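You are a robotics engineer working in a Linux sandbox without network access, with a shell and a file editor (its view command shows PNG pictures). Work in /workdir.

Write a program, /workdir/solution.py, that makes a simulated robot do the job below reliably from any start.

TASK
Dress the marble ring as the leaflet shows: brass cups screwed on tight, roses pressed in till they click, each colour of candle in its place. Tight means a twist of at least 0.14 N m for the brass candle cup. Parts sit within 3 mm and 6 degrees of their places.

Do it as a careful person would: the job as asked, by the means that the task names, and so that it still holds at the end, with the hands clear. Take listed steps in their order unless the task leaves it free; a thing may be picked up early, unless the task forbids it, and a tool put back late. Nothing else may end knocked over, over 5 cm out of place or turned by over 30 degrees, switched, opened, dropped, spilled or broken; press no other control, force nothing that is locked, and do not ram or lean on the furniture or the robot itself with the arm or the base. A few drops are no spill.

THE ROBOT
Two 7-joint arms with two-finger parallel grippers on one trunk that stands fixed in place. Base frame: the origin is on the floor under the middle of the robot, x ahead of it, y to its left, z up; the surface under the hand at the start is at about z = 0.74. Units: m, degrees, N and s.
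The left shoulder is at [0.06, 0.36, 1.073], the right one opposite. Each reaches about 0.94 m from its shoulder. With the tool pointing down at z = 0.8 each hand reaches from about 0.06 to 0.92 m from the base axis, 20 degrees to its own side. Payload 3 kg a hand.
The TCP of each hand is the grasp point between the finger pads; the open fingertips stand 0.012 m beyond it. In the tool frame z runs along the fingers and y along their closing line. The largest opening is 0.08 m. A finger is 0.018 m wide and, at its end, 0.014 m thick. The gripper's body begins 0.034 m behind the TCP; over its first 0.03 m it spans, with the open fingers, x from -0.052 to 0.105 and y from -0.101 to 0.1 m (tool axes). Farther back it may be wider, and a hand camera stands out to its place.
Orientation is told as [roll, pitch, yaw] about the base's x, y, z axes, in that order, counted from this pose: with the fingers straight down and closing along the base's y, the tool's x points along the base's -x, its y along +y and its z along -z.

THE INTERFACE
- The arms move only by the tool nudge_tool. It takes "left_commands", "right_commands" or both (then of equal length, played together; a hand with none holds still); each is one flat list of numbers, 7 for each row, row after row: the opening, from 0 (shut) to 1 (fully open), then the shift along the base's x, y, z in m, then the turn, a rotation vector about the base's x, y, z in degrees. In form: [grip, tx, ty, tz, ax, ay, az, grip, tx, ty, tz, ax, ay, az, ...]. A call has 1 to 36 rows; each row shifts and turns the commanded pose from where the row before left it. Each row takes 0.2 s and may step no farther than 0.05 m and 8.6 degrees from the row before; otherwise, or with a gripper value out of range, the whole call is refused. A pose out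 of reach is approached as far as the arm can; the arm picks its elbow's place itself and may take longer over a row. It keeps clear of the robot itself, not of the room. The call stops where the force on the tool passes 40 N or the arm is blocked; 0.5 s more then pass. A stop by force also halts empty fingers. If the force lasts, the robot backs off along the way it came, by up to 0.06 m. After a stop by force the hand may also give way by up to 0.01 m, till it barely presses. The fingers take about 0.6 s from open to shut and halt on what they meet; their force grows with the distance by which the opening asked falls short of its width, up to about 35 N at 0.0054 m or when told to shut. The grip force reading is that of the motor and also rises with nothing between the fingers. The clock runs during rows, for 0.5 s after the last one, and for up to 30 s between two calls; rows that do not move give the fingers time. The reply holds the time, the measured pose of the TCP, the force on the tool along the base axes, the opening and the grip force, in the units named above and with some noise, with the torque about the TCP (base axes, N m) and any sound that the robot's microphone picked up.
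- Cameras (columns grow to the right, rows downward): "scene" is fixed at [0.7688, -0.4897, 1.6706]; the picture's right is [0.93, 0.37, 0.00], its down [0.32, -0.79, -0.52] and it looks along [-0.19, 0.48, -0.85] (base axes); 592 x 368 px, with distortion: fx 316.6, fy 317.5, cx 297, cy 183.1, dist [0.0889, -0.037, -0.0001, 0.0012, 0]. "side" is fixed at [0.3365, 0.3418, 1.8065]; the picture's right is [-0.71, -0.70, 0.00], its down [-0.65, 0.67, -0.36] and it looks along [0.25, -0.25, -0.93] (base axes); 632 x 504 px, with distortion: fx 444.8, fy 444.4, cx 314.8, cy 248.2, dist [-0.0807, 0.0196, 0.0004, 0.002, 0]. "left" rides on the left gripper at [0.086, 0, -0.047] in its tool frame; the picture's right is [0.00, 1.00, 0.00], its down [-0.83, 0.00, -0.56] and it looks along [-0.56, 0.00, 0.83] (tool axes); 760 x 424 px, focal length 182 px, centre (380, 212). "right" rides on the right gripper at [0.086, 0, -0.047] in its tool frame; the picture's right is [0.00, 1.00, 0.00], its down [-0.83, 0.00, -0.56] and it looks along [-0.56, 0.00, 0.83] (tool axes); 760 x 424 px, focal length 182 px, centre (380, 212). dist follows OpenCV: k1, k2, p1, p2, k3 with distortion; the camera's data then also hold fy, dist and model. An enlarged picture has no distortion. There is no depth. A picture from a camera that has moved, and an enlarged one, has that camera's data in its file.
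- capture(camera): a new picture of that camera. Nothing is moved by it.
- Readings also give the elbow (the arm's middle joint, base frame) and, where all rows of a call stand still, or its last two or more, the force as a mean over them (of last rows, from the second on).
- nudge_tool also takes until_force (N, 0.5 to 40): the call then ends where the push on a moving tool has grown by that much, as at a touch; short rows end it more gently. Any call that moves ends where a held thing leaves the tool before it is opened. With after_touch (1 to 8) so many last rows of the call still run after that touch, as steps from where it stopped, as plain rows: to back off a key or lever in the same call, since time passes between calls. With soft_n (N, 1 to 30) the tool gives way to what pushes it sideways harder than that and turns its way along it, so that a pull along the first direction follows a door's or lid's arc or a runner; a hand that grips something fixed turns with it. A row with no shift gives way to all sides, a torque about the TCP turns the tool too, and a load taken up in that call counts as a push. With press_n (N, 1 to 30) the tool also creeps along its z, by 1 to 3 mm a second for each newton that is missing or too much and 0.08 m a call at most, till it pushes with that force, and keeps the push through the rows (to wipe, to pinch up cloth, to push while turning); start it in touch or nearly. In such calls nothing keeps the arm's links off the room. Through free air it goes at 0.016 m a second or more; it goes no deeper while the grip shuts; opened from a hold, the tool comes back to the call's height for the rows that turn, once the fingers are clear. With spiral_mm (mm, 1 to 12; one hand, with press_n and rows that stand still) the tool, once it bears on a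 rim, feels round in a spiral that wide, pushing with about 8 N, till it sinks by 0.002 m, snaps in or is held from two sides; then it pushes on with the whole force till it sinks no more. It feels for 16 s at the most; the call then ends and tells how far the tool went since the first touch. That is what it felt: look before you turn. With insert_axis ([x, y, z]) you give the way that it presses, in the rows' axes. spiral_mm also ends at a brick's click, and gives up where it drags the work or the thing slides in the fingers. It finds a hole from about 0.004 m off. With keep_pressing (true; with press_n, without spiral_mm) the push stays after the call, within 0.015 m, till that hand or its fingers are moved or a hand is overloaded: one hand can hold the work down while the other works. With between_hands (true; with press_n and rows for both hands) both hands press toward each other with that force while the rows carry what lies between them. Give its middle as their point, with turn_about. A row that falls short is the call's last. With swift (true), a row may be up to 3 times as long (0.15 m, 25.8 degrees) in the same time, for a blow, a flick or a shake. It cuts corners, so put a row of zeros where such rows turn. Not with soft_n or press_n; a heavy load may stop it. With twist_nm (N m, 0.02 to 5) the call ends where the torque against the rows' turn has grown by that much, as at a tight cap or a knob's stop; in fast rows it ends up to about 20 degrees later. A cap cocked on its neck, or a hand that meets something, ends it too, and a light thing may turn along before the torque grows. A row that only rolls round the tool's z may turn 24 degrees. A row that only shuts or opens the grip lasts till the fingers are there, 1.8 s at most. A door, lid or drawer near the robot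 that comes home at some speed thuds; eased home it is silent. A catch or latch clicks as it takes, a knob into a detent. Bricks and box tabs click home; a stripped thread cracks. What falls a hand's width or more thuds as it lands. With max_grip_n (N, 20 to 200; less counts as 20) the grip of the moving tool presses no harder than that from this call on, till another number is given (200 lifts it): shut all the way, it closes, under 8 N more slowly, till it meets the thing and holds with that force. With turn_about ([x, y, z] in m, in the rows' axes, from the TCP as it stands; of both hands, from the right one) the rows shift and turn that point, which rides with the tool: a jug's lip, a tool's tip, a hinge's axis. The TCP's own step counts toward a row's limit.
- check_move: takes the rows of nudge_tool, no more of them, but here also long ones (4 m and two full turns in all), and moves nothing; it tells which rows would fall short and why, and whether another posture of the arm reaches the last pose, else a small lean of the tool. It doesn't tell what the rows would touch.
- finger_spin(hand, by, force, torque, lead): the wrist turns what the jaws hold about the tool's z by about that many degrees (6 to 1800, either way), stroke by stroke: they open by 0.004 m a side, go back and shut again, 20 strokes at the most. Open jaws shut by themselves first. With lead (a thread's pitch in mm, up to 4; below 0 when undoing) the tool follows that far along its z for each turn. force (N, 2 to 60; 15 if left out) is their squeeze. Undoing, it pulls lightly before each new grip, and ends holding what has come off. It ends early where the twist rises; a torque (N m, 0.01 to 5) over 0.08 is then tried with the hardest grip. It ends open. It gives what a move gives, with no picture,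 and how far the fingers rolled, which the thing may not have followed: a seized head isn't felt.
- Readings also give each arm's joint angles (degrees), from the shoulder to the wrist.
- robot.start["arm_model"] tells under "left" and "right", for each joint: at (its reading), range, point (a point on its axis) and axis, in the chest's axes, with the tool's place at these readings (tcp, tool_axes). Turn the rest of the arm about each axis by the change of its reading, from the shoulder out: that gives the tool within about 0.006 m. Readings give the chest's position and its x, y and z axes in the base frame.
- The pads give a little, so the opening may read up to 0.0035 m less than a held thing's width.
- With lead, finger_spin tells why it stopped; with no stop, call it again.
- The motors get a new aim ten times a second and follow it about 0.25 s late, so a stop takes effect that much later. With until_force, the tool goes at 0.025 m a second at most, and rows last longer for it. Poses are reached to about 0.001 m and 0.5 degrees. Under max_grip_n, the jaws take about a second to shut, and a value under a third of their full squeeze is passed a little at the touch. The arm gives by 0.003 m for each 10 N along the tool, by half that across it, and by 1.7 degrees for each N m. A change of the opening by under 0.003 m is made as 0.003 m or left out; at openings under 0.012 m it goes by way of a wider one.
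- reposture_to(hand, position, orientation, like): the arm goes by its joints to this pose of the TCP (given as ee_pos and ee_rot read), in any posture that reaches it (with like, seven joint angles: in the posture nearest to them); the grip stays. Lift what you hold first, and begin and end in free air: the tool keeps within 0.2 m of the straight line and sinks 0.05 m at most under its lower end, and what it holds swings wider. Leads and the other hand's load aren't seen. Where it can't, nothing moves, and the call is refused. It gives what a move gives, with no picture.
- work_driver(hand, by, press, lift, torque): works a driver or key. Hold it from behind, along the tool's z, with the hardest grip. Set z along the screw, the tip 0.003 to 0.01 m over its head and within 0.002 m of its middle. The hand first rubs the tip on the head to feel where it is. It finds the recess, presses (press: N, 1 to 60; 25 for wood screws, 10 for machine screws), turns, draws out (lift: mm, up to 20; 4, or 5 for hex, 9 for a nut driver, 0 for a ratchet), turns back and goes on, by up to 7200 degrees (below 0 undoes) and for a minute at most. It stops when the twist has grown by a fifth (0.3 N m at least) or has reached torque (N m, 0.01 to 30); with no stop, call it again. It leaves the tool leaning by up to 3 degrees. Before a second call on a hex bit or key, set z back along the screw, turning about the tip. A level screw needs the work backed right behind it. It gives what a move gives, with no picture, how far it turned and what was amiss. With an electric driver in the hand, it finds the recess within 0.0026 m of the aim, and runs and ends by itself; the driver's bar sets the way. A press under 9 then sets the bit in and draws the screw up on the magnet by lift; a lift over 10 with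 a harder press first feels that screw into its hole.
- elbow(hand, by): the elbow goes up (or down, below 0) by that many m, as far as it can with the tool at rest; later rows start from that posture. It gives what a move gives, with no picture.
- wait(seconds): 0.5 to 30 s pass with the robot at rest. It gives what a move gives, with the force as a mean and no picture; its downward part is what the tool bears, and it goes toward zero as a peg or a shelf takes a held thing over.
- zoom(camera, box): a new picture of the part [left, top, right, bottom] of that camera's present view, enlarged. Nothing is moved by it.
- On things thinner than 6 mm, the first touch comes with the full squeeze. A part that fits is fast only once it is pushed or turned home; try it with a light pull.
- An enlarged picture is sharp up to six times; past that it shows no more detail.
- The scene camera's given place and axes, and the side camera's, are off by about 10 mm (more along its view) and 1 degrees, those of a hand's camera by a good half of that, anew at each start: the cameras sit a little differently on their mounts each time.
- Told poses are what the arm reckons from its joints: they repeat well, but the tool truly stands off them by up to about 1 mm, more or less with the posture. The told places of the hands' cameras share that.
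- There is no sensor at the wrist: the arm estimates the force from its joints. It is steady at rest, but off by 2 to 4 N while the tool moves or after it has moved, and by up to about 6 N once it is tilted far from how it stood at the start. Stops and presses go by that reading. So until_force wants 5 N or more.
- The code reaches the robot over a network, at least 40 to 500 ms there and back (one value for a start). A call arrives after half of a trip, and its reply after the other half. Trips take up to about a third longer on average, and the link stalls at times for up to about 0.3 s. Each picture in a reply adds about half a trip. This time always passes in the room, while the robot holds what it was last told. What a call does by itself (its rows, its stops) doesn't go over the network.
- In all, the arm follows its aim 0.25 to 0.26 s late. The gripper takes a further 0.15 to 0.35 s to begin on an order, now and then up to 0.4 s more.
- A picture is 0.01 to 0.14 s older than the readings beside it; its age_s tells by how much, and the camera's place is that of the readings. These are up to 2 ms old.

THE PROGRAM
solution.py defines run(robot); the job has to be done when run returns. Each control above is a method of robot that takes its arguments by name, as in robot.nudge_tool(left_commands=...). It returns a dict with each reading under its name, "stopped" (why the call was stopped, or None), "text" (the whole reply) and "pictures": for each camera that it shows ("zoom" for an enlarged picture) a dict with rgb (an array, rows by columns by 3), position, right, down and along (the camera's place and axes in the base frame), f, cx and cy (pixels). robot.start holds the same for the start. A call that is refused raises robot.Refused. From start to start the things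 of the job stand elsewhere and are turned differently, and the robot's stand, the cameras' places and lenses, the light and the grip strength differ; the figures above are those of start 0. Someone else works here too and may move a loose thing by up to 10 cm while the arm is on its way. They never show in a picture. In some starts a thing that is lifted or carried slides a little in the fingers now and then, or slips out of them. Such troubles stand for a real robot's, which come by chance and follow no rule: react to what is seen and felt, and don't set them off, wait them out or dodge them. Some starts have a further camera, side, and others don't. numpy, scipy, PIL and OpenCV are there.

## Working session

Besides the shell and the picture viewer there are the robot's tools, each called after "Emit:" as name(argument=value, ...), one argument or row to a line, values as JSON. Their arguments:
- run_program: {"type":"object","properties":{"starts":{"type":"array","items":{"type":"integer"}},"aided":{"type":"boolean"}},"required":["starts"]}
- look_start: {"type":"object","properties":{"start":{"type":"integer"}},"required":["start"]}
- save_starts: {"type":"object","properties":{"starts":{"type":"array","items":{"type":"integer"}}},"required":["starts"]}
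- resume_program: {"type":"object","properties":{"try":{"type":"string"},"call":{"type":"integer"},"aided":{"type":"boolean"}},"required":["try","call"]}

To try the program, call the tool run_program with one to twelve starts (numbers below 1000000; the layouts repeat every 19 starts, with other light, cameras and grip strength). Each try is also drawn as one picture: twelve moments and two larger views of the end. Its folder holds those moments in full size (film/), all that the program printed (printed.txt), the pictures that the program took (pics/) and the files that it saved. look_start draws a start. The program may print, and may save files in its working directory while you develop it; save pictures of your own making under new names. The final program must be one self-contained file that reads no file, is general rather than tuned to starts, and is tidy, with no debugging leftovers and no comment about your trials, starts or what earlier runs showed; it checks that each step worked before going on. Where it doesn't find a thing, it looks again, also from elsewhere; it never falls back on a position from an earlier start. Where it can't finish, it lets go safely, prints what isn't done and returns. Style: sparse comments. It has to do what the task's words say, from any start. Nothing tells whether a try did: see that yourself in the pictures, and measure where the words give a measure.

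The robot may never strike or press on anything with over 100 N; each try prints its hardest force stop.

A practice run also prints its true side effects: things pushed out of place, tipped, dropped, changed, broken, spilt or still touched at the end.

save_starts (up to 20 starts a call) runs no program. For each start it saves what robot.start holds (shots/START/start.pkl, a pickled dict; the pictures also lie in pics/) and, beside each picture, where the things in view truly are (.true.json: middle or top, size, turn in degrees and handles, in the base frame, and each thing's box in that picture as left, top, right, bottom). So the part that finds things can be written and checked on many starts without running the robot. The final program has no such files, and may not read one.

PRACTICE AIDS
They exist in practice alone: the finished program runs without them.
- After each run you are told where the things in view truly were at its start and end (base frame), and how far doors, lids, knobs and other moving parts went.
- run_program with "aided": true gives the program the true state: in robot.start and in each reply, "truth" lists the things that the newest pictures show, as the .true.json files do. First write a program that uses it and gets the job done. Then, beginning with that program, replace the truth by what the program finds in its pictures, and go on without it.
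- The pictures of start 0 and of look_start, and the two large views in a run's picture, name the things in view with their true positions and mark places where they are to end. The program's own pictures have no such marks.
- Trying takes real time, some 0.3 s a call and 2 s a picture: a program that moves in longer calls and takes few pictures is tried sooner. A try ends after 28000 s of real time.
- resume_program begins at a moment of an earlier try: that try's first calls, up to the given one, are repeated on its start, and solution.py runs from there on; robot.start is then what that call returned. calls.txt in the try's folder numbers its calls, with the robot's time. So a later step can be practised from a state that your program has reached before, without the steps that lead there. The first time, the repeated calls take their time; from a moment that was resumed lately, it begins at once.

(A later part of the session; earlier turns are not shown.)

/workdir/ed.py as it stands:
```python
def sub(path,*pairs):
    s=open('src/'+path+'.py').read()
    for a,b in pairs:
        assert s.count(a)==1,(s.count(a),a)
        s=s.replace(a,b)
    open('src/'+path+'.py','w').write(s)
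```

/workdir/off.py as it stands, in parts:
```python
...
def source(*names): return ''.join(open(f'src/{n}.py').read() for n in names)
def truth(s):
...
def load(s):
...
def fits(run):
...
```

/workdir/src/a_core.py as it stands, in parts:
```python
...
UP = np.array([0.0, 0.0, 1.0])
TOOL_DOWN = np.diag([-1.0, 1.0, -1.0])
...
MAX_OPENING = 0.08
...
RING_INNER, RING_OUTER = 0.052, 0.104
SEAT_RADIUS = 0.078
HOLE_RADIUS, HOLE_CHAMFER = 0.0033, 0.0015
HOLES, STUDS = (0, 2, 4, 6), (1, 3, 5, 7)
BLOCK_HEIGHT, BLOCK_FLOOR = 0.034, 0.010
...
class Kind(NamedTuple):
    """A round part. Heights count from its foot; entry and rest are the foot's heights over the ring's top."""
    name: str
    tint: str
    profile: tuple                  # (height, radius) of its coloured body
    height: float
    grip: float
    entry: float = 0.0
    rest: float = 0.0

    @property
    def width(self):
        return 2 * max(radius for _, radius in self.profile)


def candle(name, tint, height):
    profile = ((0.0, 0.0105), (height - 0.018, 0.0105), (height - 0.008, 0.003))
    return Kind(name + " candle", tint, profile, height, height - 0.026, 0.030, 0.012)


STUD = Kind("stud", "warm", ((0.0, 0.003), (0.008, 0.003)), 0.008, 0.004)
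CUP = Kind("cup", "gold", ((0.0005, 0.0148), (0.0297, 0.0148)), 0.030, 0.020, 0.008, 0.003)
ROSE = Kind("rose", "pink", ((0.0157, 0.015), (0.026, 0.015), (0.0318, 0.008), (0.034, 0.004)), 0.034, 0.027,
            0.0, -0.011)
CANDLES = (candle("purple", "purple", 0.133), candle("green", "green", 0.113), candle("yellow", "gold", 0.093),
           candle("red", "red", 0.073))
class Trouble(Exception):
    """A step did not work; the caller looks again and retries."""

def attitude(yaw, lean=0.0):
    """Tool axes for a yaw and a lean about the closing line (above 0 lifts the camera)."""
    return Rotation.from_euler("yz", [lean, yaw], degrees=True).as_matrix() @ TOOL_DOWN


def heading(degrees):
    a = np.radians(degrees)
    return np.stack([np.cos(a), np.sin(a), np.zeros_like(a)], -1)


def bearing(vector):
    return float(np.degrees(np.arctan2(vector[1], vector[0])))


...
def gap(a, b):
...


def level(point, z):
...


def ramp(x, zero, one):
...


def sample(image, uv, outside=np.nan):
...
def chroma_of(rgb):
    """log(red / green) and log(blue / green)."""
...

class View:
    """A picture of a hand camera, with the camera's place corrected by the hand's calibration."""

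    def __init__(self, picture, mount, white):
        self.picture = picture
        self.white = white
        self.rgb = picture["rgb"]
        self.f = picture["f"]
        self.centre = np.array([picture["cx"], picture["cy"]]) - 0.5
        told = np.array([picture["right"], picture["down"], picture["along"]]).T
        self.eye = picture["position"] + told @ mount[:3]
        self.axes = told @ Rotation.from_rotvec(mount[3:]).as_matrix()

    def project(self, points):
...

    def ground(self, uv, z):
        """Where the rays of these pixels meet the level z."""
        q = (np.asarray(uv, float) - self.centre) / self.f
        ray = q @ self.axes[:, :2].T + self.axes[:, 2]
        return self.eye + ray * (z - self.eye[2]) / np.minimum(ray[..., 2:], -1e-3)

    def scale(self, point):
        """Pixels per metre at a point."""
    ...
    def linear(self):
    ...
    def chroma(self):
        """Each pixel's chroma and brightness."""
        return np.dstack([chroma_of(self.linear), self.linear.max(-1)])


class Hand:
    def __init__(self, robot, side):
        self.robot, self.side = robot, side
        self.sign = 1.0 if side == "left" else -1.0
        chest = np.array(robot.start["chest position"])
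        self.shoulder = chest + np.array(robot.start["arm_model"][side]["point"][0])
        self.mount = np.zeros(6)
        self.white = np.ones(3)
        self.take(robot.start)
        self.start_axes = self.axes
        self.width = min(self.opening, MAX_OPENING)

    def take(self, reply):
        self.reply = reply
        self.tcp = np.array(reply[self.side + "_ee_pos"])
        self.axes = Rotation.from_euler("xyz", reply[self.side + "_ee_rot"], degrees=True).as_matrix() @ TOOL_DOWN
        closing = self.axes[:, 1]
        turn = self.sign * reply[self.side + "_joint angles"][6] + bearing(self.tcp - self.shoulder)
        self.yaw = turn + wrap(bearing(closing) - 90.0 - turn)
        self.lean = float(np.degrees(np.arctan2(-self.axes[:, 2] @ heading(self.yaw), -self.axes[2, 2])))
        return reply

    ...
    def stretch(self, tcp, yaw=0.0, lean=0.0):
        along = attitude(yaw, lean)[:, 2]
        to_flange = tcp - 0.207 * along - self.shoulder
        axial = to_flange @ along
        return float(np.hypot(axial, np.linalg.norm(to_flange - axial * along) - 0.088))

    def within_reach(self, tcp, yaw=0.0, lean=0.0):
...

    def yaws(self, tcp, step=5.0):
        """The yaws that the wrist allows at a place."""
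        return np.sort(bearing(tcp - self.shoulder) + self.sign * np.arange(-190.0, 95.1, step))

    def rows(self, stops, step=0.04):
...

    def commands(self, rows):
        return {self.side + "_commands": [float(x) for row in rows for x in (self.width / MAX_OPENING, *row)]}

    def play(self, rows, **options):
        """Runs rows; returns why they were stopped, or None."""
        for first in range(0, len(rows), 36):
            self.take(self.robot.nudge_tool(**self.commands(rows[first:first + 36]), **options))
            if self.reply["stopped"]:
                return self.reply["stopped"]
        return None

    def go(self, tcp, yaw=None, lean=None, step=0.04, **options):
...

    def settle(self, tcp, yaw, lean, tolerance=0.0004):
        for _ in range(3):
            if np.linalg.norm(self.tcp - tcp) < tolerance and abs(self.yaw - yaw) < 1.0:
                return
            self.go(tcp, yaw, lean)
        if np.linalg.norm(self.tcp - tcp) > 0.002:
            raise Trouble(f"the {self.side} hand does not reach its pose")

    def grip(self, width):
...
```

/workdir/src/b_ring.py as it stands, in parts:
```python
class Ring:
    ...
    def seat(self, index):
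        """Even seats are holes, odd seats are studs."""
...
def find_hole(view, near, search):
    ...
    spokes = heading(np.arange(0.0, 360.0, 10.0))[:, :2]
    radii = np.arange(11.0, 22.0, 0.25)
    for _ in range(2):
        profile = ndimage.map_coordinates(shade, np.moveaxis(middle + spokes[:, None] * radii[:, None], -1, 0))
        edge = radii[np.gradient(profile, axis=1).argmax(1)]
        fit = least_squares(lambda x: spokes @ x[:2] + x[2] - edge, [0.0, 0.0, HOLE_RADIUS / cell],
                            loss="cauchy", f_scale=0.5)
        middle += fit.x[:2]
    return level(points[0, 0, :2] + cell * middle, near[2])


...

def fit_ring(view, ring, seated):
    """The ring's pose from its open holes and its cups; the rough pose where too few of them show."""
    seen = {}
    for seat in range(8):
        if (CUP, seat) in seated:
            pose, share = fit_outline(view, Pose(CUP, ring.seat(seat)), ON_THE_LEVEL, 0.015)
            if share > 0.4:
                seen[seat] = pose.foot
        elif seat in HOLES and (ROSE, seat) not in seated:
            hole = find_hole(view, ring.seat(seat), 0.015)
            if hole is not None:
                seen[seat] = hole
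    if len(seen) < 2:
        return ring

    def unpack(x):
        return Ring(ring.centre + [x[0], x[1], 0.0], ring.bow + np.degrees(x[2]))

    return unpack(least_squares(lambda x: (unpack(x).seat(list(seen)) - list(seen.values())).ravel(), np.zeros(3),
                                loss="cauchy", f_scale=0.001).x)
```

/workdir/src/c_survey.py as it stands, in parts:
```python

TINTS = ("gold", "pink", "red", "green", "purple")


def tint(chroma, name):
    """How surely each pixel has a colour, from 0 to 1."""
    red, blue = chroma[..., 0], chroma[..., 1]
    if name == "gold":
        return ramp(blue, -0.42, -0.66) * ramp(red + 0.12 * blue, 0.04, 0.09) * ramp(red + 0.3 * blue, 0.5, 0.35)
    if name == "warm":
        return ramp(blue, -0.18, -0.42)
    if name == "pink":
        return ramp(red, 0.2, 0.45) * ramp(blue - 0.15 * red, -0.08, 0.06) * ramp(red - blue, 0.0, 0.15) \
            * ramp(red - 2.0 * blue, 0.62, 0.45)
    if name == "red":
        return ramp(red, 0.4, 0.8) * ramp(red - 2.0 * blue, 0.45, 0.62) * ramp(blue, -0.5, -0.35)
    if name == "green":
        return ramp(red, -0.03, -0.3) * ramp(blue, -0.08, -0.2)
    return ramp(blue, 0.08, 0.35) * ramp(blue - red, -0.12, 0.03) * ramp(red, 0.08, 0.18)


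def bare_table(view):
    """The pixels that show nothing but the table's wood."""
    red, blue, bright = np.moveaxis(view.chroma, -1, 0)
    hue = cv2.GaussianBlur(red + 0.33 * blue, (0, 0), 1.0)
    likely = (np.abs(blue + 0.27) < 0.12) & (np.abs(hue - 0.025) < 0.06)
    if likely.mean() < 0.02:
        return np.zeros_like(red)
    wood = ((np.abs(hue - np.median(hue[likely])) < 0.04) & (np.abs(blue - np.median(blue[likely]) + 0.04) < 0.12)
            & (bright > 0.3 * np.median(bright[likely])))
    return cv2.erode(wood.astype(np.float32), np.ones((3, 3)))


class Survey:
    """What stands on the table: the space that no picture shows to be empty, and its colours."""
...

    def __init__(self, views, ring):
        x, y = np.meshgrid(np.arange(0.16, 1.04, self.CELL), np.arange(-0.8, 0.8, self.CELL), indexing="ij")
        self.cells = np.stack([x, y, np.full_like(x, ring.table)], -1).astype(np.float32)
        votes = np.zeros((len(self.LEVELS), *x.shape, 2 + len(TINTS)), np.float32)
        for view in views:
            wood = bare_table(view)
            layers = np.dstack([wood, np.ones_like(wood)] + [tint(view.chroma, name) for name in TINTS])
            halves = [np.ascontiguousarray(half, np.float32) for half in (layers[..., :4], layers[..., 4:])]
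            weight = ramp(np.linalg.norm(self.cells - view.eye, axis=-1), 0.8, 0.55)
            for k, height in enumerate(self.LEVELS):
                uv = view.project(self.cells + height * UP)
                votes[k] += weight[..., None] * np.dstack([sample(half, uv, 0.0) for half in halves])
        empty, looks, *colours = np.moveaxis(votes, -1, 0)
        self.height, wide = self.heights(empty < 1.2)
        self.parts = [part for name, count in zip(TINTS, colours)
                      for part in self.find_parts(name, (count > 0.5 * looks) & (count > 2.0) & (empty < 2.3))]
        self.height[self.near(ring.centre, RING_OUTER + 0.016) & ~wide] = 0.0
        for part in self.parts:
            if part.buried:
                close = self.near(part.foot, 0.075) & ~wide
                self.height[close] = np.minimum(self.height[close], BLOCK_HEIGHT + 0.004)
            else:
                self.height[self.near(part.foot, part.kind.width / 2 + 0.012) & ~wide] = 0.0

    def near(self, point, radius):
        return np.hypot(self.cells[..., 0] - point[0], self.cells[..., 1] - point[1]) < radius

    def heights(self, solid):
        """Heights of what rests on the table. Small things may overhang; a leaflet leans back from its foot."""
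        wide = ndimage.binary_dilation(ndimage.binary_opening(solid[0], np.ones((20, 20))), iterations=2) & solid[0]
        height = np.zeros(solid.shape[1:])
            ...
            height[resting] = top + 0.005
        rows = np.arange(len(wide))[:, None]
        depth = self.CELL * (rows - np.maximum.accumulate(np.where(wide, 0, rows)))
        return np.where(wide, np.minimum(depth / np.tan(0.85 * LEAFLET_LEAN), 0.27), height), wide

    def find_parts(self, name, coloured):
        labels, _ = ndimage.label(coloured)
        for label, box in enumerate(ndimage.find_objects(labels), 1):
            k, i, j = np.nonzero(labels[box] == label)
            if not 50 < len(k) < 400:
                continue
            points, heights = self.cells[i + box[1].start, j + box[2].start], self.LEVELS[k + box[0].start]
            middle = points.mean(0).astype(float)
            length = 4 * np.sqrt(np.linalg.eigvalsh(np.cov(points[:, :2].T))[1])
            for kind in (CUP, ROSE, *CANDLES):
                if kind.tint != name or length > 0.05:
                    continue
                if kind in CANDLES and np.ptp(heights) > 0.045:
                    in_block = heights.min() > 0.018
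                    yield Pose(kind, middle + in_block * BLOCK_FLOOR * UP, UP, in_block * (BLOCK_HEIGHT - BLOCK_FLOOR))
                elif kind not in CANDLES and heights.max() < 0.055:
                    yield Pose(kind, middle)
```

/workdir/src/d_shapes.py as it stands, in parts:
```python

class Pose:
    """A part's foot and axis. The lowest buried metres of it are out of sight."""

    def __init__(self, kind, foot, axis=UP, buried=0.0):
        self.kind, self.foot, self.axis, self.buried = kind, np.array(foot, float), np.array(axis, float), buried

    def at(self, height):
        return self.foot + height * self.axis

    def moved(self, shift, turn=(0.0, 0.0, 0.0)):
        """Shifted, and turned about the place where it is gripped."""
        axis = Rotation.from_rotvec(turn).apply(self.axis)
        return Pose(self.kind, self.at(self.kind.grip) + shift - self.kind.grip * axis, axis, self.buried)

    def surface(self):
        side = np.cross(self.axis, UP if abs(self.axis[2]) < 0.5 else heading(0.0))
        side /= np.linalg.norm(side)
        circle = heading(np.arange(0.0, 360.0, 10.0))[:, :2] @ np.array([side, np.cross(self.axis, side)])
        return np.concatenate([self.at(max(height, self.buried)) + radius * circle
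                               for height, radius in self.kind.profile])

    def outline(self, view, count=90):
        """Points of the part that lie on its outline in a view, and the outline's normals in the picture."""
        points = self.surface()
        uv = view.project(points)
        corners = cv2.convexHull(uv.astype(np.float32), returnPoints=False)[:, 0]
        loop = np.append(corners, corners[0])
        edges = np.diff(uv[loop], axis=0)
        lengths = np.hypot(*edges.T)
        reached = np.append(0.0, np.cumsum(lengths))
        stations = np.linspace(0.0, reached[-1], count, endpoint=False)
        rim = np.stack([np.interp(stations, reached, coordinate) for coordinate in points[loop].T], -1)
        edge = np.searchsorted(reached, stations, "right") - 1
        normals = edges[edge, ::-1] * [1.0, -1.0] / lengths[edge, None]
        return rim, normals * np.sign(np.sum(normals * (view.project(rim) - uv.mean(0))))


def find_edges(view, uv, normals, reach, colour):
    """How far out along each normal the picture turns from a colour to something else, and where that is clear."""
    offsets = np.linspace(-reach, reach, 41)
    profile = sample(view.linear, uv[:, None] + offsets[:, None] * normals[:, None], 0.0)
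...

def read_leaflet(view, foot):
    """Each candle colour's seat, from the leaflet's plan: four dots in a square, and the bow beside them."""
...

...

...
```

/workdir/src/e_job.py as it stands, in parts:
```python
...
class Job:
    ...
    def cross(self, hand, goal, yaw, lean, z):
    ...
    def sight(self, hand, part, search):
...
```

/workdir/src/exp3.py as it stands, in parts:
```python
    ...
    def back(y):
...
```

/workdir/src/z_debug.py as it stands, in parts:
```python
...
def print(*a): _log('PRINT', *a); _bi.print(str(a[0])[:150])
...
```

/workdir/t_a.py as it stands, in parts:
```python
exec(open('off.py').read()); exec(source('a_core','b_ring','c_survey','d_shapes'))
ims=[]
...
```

View /workdir/v/a.png

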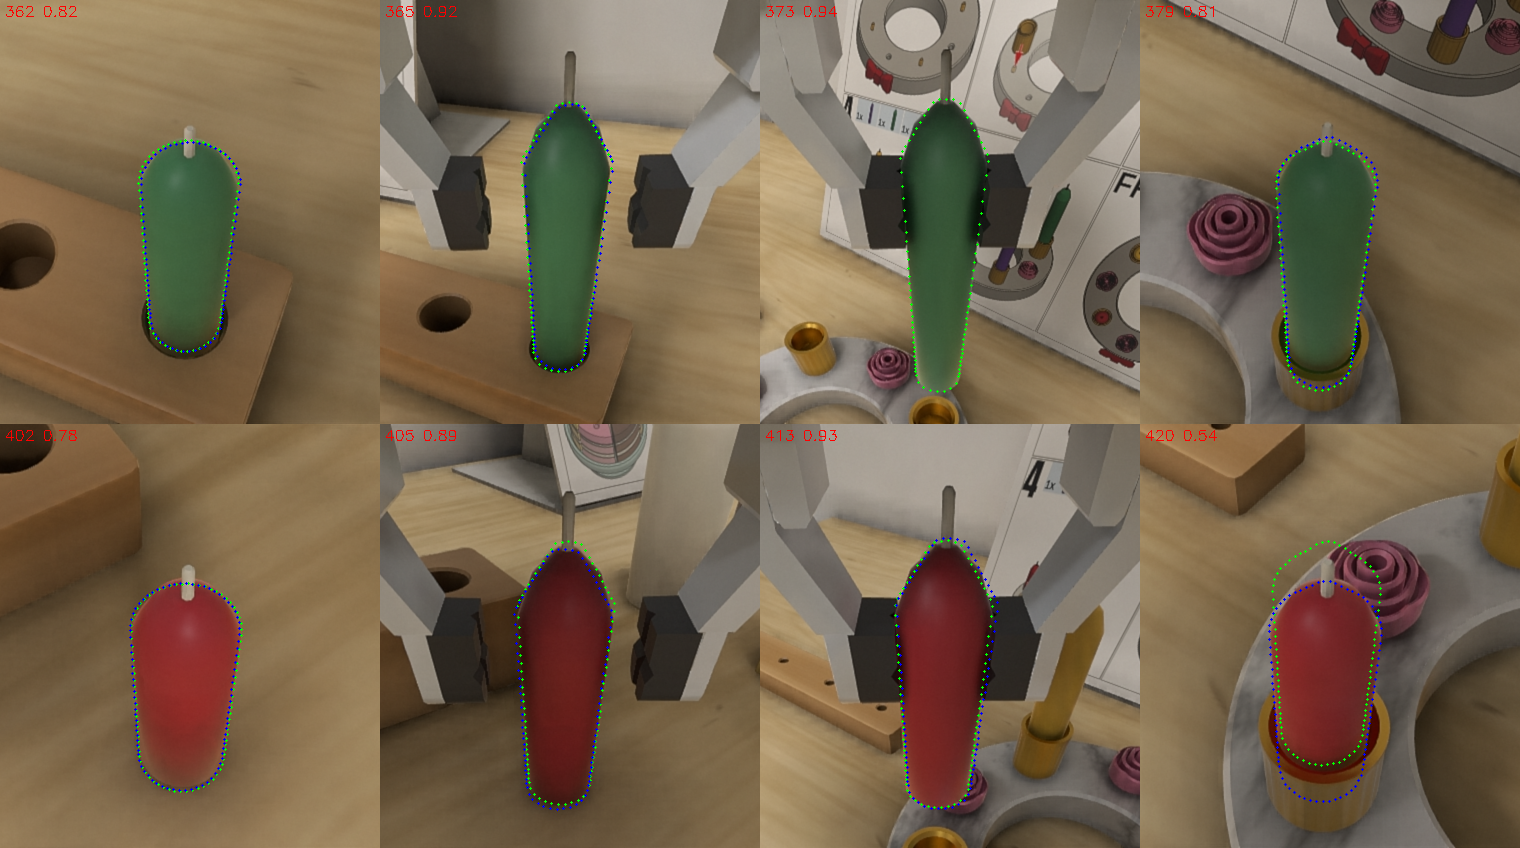

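```bash
cd /workdir; cp -r src src_v1; python - <<'E'
from ed import sub
sub('a_core',
('''    @property
    def width(self):
        return 2 * max(radius for _, radius in self.profile)
''','''    @property
    def width(self):
        return 2 * max(radius for _, radius in self.profile)

    @property
    def gape(self):
        """How wide the fingers open for it."""
        return self.width + 0.017

    @property
    def middle(self):
        return (self.profile[0][0] + self.profile[-1][0]) / 2
'''),
("((0.0, 0.0105), (height - 0.018, 0.0105), (height - 0.008, 0.003))","((0.0008, 0.0103), (height - 0.019, 0.0104), (height - 0.013, 0.0077), (height - 0.008, 0.0028))"),
("HOLE_RADIUS, HOLE_CHAMFER = 0.0033, 0.0015","HOLE_RADIUS, HOLE_CHAMFER = 0.0033, 0.002"),
('''def attitude(yaw, lean=0.0):
    """Tool axes for a yaw and a lean about the closing line (above 0 lifts the camera)."""
    return Rotation.from_euler("yz", [lean, yaw], degrees=True).as_matrix() @ TOOL_DOWN


''',''),
('''def bearing(vector):''','''def attitude(yaw, lean=0.0):
    """Tool axes for a yaw and a lean about the closing line (above 0 lifts the camera)."""
    yaw, lean = np.broadcast_arrays(yaw, np.radians(lean))
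    ahead, sin, cos = heading(yaw), np.sin(lean)[..., None], np.cos(lean)[..., None]
    return np.stack([sin * UP - cos * ahead, heading(yaw + 90.0), -sin * ahead - cos * UP], -1)


def bearing(vector):'''),
('''        self.white = white
        self.rgb''','''        self.white = white
        self.masks = {}
        self.rgb'''),
('''    def ground(self, uv, z):
        """Where the rays of these pixels meet the level z."""
        q = (np.asarray(uv, float) - self.centre) / self.f
        ray = q @ self.axes[:, :2].T + self.axes[:, 2]
        return self.eye + ray * (z - self.eye[2]) / np.minimum(ray[..., 2:], -1e-3)

''',''),
('''        return np.dstack([chroma_of(self.linear), self.linear.max(-1)])
''','''        return np.dstack([chroma_of(self.linear), self.linear.max(-1)])

    def mask(self, name, blur):
        """Where the picture has a colour, blurred by so many pixels."""
        key = name, max(round(blur), 1)
        if key not in self.masks:
            self.masks[key] = cv2.GaussianBlur(tint(self.chroma, name).astype(np.float32), (0, 0), key[1])
        return self.masks[key]
'''),
('''        self.white = np.ones(3)
        self.take''','''        self.white = np.ones(3)
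        self.load = None                # the held part's pose in the tool frame
        self.snaps = 0
        self.take'''),
('''        self.reply = reply
''','''        self.reply = reply
        self.snaps += any(sound in reply["text"].partition("heard")[2] for sound in ("snap", "click"))
'''),
('''        along = attitude(yaw, lean)[:, 2]
        to_flange = tcp - 0.207 * along - self.shoulder
        axial = to_flange @ along
        return float(np.hypot(axial, np.linalg.norm(to_flange - axial * along) - 0.088))
''','''        """The distance from the shoulder to the wrist."""
        along = attitude(yaw, lean)[..., 2]
        to_flange = tcp - 0.207 * along - self.shoulder
        axial = np.sum(to_flange * along, -1)
        return np.hypot(axial, np.linalg.norm(to_flange - axial[..., None] * along, axis=-1) - 0.088)
'''),
('''    def yaws(self, tcp, step=5.0):
        """The yaws that the wrist allows at a place."""
        return np.sort(bearing(tcp - self.shoulder) + self.sign * np.arange(-190.0, 95.1, step))
''','''    def yaws(self, tcp):
        """The yaws that the wrist allows at a place."""
        return np.sort(bearing(tcp - self.shoulder) + self.sign * np.arange(-190.0, 95.1, 5.0))
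'''),
('''    def commands(self, rows):
        return {self.side + "_commands": [float(x) for row in rows for x in (self.width / MAX_OPENING, *row)]}

''',''),
('''            self.take(self.robot.nudge_tool(**self.commands(rows[first:first + 36]), **options))
''','''            numbers = [float(x) for row in rows[first:first + 36] for x in (self.width / MAX_OPENING, *row)]
            self.take(self.robot.nudge_tool(**{self.side + "_commands": numbers}, **options))
'''),
('''    def settle(self, tcp, yaw, lean, tolerance=0.0004):
        for _ in range(3):
            if np.linalg.norm(self.tcp - tcp) < tolerance and abs(self.yaw - yaw) < 1.0:
                return
            self.go(tcp, yaw, lean)
        if np.linalg.norm(self.tcp - tcp) > 0.002:
            raise Trouble(f"the {self.side} hand does not reach its pose")
''','''    def is_at(self, tcp, yaw, lean, distance, angle):
        turn = Rotation.from_matrix(attitude(yaw, lean) @ self.axes.T).magnitude()
        return np.linalg.norm(self.tcp - tcp) < distance and np.degrees(turn) < angle

    def settle(self, tcp, yaw, lean):
        for _ in range(2):
            if not self.is_at(tcp, yaw, lean, 0.0006, 1.0):
                self.go(tcp, yaw, lean)
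        if not self.is_at(tcp, yaw, lean, 0.002, 2.5):
            raise Trouble(f"the {self.side} hand does not reach its pose")

    def holds(self):
        return self.load is not None and self.width == 0.0 and abs(self.opening - self.load.kind.width) < 0.004
'''))
s=open('src/c_survey.py').read()
a=s.index('TINTS ='); b=s.index('def bare_table')
t=s[a:b]; s=s[:a]+s[b:]
open('src/c_survey.py','w').write(s)
sub('a_core',('class View:',t[t.index('def tint'):]+'class View:'),("HOLES, STUDS =",'TINTS = ("gold", "pink", "red", "green", "purple")\nHOLES, STUDS ='))
sub('b_ring',("    return level(points[0, 0, :2] + cell * middle, near[2])\n",
"""    shadow_shift = 0.0005 * heading(bearing(near - view.eye))
    return level(points[0, 0, :2] + cell * middle, near[2]) + shadow_shift
"""),
("def fit_ring(view, ring, seated):","def fit_ring(view, ring, placed):"),("(CUP, seat) in seated","(CUP, seat) in placed"),("(ROSE, seat) not in seated","(ROSE, seat) not in placed"),
("fit_outline(view, Pose(CUP, ring.seat(seat)), ON_THE_LEVEL, 0.015)","fit_outline(view, Pose(CUP, ring.seat(seat)), ON_THE_LEVEL, 0.015)"),
('''    @property
    def table(self):''','''    def part(self, kind, seat):
        """A part as it sits in its seat."""
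        foot = self.seat(seat) + {CUP: 0.0, ROSE: -0.012}.get(kind, kind.rest) * UP
        return Pose(kind, foot, UP, kind.entry - kind.rest if kind in CANDLES else 0.0)

    @property
    def table(self):'''))
s=open('src/d_shapes.py').read()
leaf=s[s.index('def read_leaflet'):]
open('src/d_shapes.py','w').write('''

class Pose:
    """A part's foot and axis. The lowest buried metres of it are out of sight."""

    def __init__(self, kind, foot, axis=UP, buried=0.0):
        self.kind, self.foot, self.axis, self.buried = kind, np.array(foot, float), np.array(axis, float), buried

    @classmethod
    def around(cls, kind, middle, axis):
        return cls(kind, middle - kind.middle * axis, axis)

    def at(self, height):
        return self.foot + height * self.axis

    @property
    def middle(self):
        return self.at(self.kind.middle)

    @property
    def tilt(self):
        return float(np.degrees(np.arccos(np.clip(self.axis[2], -1.0, 1.0))))

    @property
    def upright_lean(self):
        """For a pose in the tool frame: the tool's lean at which the part stands upright."""
        return float(np.degrees(np.arctan2(self.axis[0], -self.axis[2])))

    def moved(self, shift, turn=(0.0, 0.0, 0.0)):
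        """Shifted, and turned about the place where it is gripped."""
        axis = Rotation.from_rotvec(turn).apply(self.axis)
        return Pose(self.kind, self.at(self.kind.grip) + shift - self.kind.grip * axis, axis, self.buried)

    def into_frame(self, origin, axes):
        return Pose(self.kind, (self.foot - origin) @ axes, self.axis @ axes)

    def out_of_frame(self, origin, axes):
        return Pose(self.kind, origin + axes @ self.foot, axes @ self.axis)

    def circles(self, profile):
        side = np.cross(self.axis, UP if abs(self.axis[2]) < 0.5 else heading(0.0))
        side /= np.linalg.norm(side)
        circle = heading(np.arange(0.0, 360.0, 10.0))[:, :2] @ np.array([side, np.cross(self.axis, side)])
        return np.concatenate([self.at(max(height, self.buried)) + radius * circle for height, radius in profile])

    def surface(self):
        """Points all over the part, with its stem or wick."""
        heights, radii = np.array(self.kind.profile).T
        steps = np.linspace(0.0, self.kind.height, int(self.kind.height / 0.004))
        return self.circles(zip(steps, np.interp(steps + 0.001, heights, radii, left=0.003)))

    def outline(self, view, count=90):
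        """Points of the part that lie on its outline in a view, and the outline's normals in the picture."""
        points = self.circles(self.kind.profile)
        uv = view.project(points)
        corners = cv2.convexHull(uv.astype(np.float32), returnPoints=False)[:, 0]
        loop = np.append(corners, corners[0])
        edges = np.diff(uv[loop], axis=0)
        lengths = np.hypot(*edges.T)
        reached = np.append(0.0, np.cumsum(lengths))
        stations = np.linspace(0.0, reached[-1], count, endpoint=False)
        rim = np.stack([np.interp(stations, reached, coordinate) for coordinate in points[loop].T], -1)
        edge = np.searchsorted(reached, stations, "right") - 1
        normals = edges[edge, ::-1] * [1.0, -1.0] / lengths[edge, None]
        return rim, normals * np.sign(np.sum(normals * (view.project(rim) - uv.mean(0))))


# A freedom is a likely shift and turn of a part, in six numbers.
ON_THE_LEVEL = 0.005 * np.eye(6)[:2]
ANY_WAY = np.diag([0.005, 0.005, 0.005, 0.2, 0.2, 0.2])


def in_the_grip(pose, closing):
    """The ways that a part can slide and swivel between the pads."""
    across, none = np.cross(closing, pose.axis), np.zeros(3)
    return np.array([[*0.0015 * across, *none], [*0.004 * pose.axis, *none], [*0.0003 * closing, *none],
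                     [*none, *0.03 * closing], [*none, *0.01 * across]])


def slide_outline(views, pose, freedoms, search, step):
    """The shift of a part that best lays its outline round its colour, and the contrast across the outline there."""
    sizes = np.linalg.norm(freedoms[:, :3], axis=1)
    steps = np.arange(-search, search + 1e-6, step)
    grid = np.stack(np.meshgrid(*[steps] * len(freedoms)), -1).reshape(-1, len(freedoms)) / sizes
    shifts = grid @ freedoms[:, :3]
    contrast = 0.0
    for view in views:
        rim, normals = pose.outline(view, 48)
        scale = view.scale(pose.middle)
        mask = view.mask(pose.kind.tint, 0.7 * step * scale)
        uv = view.project(rim) + (view.project(pose.middle + shifts) - view.project(pose.middle))[:, None]
        band = 1.2 * step * scale * normals
        contrast += (sample(mask, uv - band, 0.0) - sample(mask, uv + band, 0.0)).mean(1) / len(views)
    best = (contrast - 0.003 * np.sum(grid ** 2, 1)).argmax()
    return pose.moved(shifts[best]), contrast[best]


def find_edges(view, pose, reach):
    """Outline points near a clear edge of the part's colour, their normals, and that edge's pixels."""
    rim, normals = pose.outline(view)
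    uv, scale = view.project(rim), view.scale(pose.middle)
    inside = uv - 0.002 * scale * normals
    tinted = sample(view.mask(pose.kind.tint, 1), inside, 0.0) > 0.5
    if not tinted.any():
        return rim[:0], normals[:0], uv[:0]
    colour = np.median(sample(view.chroma, inside, 0.0)[tinted, :2], axis=0)
    offsets = np.linspace(-reach, reach, 41) * scale
    profile = sample(view.linear, uv[:, None] + offsets[:, None] * normals[:, None], 0.0)
    inner, outer = profile[:, :10].mean(1), profile[:, -10:].mean(1)
    step = (inner - outer)[:, None]
    share = np.sum((profile - outer[:, None]) * step, -1) / (np.sum(step ** 2, -1) + 1.0)
    edge = offsets[np.cumsum(share - 0.5, axis=1).argmax(1)] + reach * scale / 40
    towards = colour - chroma_of(outer)
    clear = np.sum((chroma_of(inner) - chroma_of(outer)) * towards, -1) > 0.2 * (np.sum(towards ** 2, -1) + 0.03)
    return rim[clear], normals[clear], (uv + edge[:, None] * normals)[clear]


def refine_outline(views, pose, freedoms, reaches=(0.003, 0.002, 0.0012, 0.001)):
    """The pose that puts a part's outline on its colour's edges, and the share of the outline that fits."""
    state = np.zeros(len(freedoms))
    for reach in reaches:
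        now = pose.moved(*np.split(state @ freedoms, 2))
        edges = [(view, *find_edges(view, now, reach)) for view in views]
        pivot = now.at(pose.kind.grip)

        def residuals(x):
            shift, turn = np.split(x @ freedoms, 2)
            misses = [np.sum((view.project(rim + shift + np.cross(turn, rim - pivot)) - pixels) * normals, axis=1)
                      / (0.0004 * view.scale(pivot)) for view, rim, normals, pixels in edges]
            return np.concatenate([state + x, *misses])

        fit = least_squares(residuals, np.zeros_like(state), loss="soft_l1", max_nfev=20)
        state = state + fit.x
    fitting = np.sum(np.abs(fit.fun[len(state):]) < 1.5)
    return pose.moved(*np.split(state @ freedoms, 2)), fitting / (90 * len(views))


def fit_outline(view, pose, freedoms, search):
    """A part near a pose, searched for along the first two freedoms, and the share of its outline that fits."""
    pose, contrast = slide_outline([view], pose, freedoms[:2], search, 0.001)
    return refine_outline([view], pose, freedoms) if contrast > 0.15 else (pose, 0.0)


def mouth_up(views, cup):
    """The cup's pose or its reverse: the end with the bore is patchy, the closed end is plain."""
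    ends = [cup, Pose.around(CUP, cup.middle, -cup.axis)]
    view, end = max(itertools.product(views, (0, 1)),
                    key=lambda pair: ends[pair[1]].axis @ (pair[0].eye - cup.middle))
    face = ends[end].circles([(CUP.height, radius) for radius in np.arange(0.0075, 0.0125, 0.001)])
    shade = np.log(sample(view.chroma, view.project(face), 0.0)[:, 2] + 6.0)
    return ends[end if shade.std() > 0.15 else 1 - end]


def fit_any_way(views, guess):
    """The pose of a part that may stand, lie or lean, and the share of its outline that fits."""
    kind = guess.kind
    count = int(100 * (kind.height / 0.03) ** 2)
    rise = np.linspace(-1.0, 1.0, count)[:, None]
    axes = rise * UP + np.sqrt(1.0 - rise ** 2) * heading(137.508 * np.arange(count))
    poses = [Pose.around(kind, guess.middle, axis) for axis in axes
             if kind not in CANDLES or abs(axis @ guess.axis) > 0.96]
    tries = sorted((slide_outline(views, pose, ANY_WAY[:3], 0.015, 0.003) for pose in [guess] + poses),
                   key=lambda entry: -entry[1])
    pose, share = max((refine_outline(views, pose, ANY_WAY, (0.005, 0.003, 0.002, 0.0012, 0.001))
                       for pose, _ in tries[:10]), key=lambda entry: entry[1])
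    if kind is CUP:
        pose = mouth_up(views, pose)
    if pose.tilt < 12.0:
        pose = Pose(kind, pose.at(kind.grip) - kind.grip * UP, UP, pose.buried)
    return pose, share


'''+leaf)
s=open('src/c_survey.py').read()
a=s.index('        self.height, wide = self.heights'); b=s.index('    def near(')
s=s[:a]+'''        self.height, wide = self.heights(empty < 1.2)
        known = wide | self.near(ring.centre + RING_OUTER * heading(ring.bow), 0.022)
        for part in placed:
            known |= self.near(part.foot, part.kind.width / 2 + 0.005)
        self.parts = [part for name, count in zip(TINTS, colours)
                      for part in self.find_parts(name, (count > 0.5 * looks) & (count > 2.0) & (empty < 2.3) & ~known)]
        self.height[self.near(ring.centre, RING_OUTER + 0.016) & ~wide] = 0.0
        for part in self.parts:
            if part.buried:
                close = self.near(part.foot, 0.075) & ~wide
                self.height[close] = np.minimum(self.height[close], BLOCK_HEIGHT + 0.004)
                continue
            for height in np.linspace(0.0, part.kind.height, 6):
                self.height[self.near(part.at(height), part.kind.width / 2 + 0.012) & ~wide] = 0.0

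'''+s[b:]
s=s.replace("def __init__(self, views, ring):","def __init__(self, views, ring, placed):")
s=s.replace('''        rows = np.arange(len(wide))[:, None]
''','''        height = np.maximum(ndimage.grey_opening(height, 5), height - 0.02 * ramp(height, 0.02, 0.07))
        rows = np.arange(len(wide))[:, None]
''').replace('''"""Heights of what rests on the table. Small things may overhang; a leaflet leans back from its foot."""''','''"""Heights of what rests on the table, less the peaks that no view cuts off. A leaflet leans back."""''')
a=s.index('    def find_parts')
s=s[:a]+'''    def find_parts(self, name, coloured):
        labels, _ = ndimage.label(coloured)
        for label, box in enumerate(ndimage.find_objects(labels), 1):
            k, i, j = np.nonzero(labels[box] == label)
            if len(k) < 40:
                continue
            heights = self.LEVELS[k + box[0].start]
            points = self.cells[i + box[1].start, j + box[2].start] + heights[:, None] * UP
            middle, floor = points.mean(0), level(points.mean(0), self.cells[0, 0, 2])
            spreads, axes = np.linalg.eigh(np.cov(points.T))
            _, width, length = np.sqrt(12 * np.abs(spreads))
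            for kind in (CUP, ROSE, *CANDLES):
                if kind.tint != name or width > kind.width + 0.012 or (length > 0.05) != (kind in CANDLES):
                    continue
                if kind not in CANDLES:
                    yield Pose(kind, floor) if heights.min() < 0.018 else Pose.around(kind, middle, UP)
                elif abs(axes[2, 2]) < 0.9:
                    yield Pose.around(kind, middle, axes[:, 2])
                elif heights.min() > 0.018:
                    yield Pose(kind, floor + BLOCK_FLOOR * UP, UP, BLOCK_HEIGHT - BLOCK_FLOOR - 0.002)
                else:
                    yield Pose(kind, floor)
'''
open('src/c_survey.py','w').write(s)
E
cat > t_sur.py <<'E'
exec(open('off.py').read()); exec(source('a_core','b_ring','c_survey','d_shapes').replace("            for kind in (CUP, ROSE, *CANDLES):\n","            BL.append((name,middle,len(k),width,length,heights.min(),heights.max()))\n            for kind in (CUP, ROSE, *CANDLES):\n"))
G={}
for s in range(10):
    BL=[]; V,ring=load(s); sv=Survey(V['survey'],ring,[]); T=truth(s)
    print(s,len(sv.parts),[(p.kind.name,p.foot.round(3).tolist()) for p in sv.parts if min(gap(t['centre'],p.foot) for t in T if p.kind.name.split()[0] in t['name'])>0.004 or abs(p.foot[2]-0.745)>0.007])
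    for b in BL:
        t=min(T,key=lambda t:gap(t['centre'],b[1])); G.setdefault((b[0],t['name'] if gap(t['centre'],b[1])<0.02 else '?'),[]).append([b[2],*(np.array(b[3:])*1000)])
for k in sorted(G): x=np.array(G[k]); print(k,len(x),x.min(0).round(),x.max(0).round())
E
python t_sur.py
```

```text
0 12 []
1 12 []
2 12 []
3 12 []
4 12 []
5 12 []
6 12 []
7 12 []
8 12 []
9 12 []
('gold', 'brass candle cup') 40 [199.  27.  31.   8.  40.] [246.  31.  38.   8.  40.]
('gold', 'yellow dinner candle') 10 [186.  25.  58.  22.  90.] [227.  28.  61.  30.  90.]
('green', 'green dinner candle') 10 [144.  20.  73.  30. 105.] [185.  26.  80.  40. 105.]
('pink', '?') 10 [780.  46.  78.   8.  62.] [837.  47.  81.   8.  75.]
('pink', 'pink wax rose') 40 [93. 21. 23.  8. 30.] [171.  24.  43.   8.  40.]
('purple', 'purple dinner candle') 10 [188.  22.  85.  30. 120.] [221.  27.  94.  40. 120.]
('red', 'red dinner candle') 10 [149.  20.  53.   8.  62.] [190.  24.  56.   8.  62.]
```

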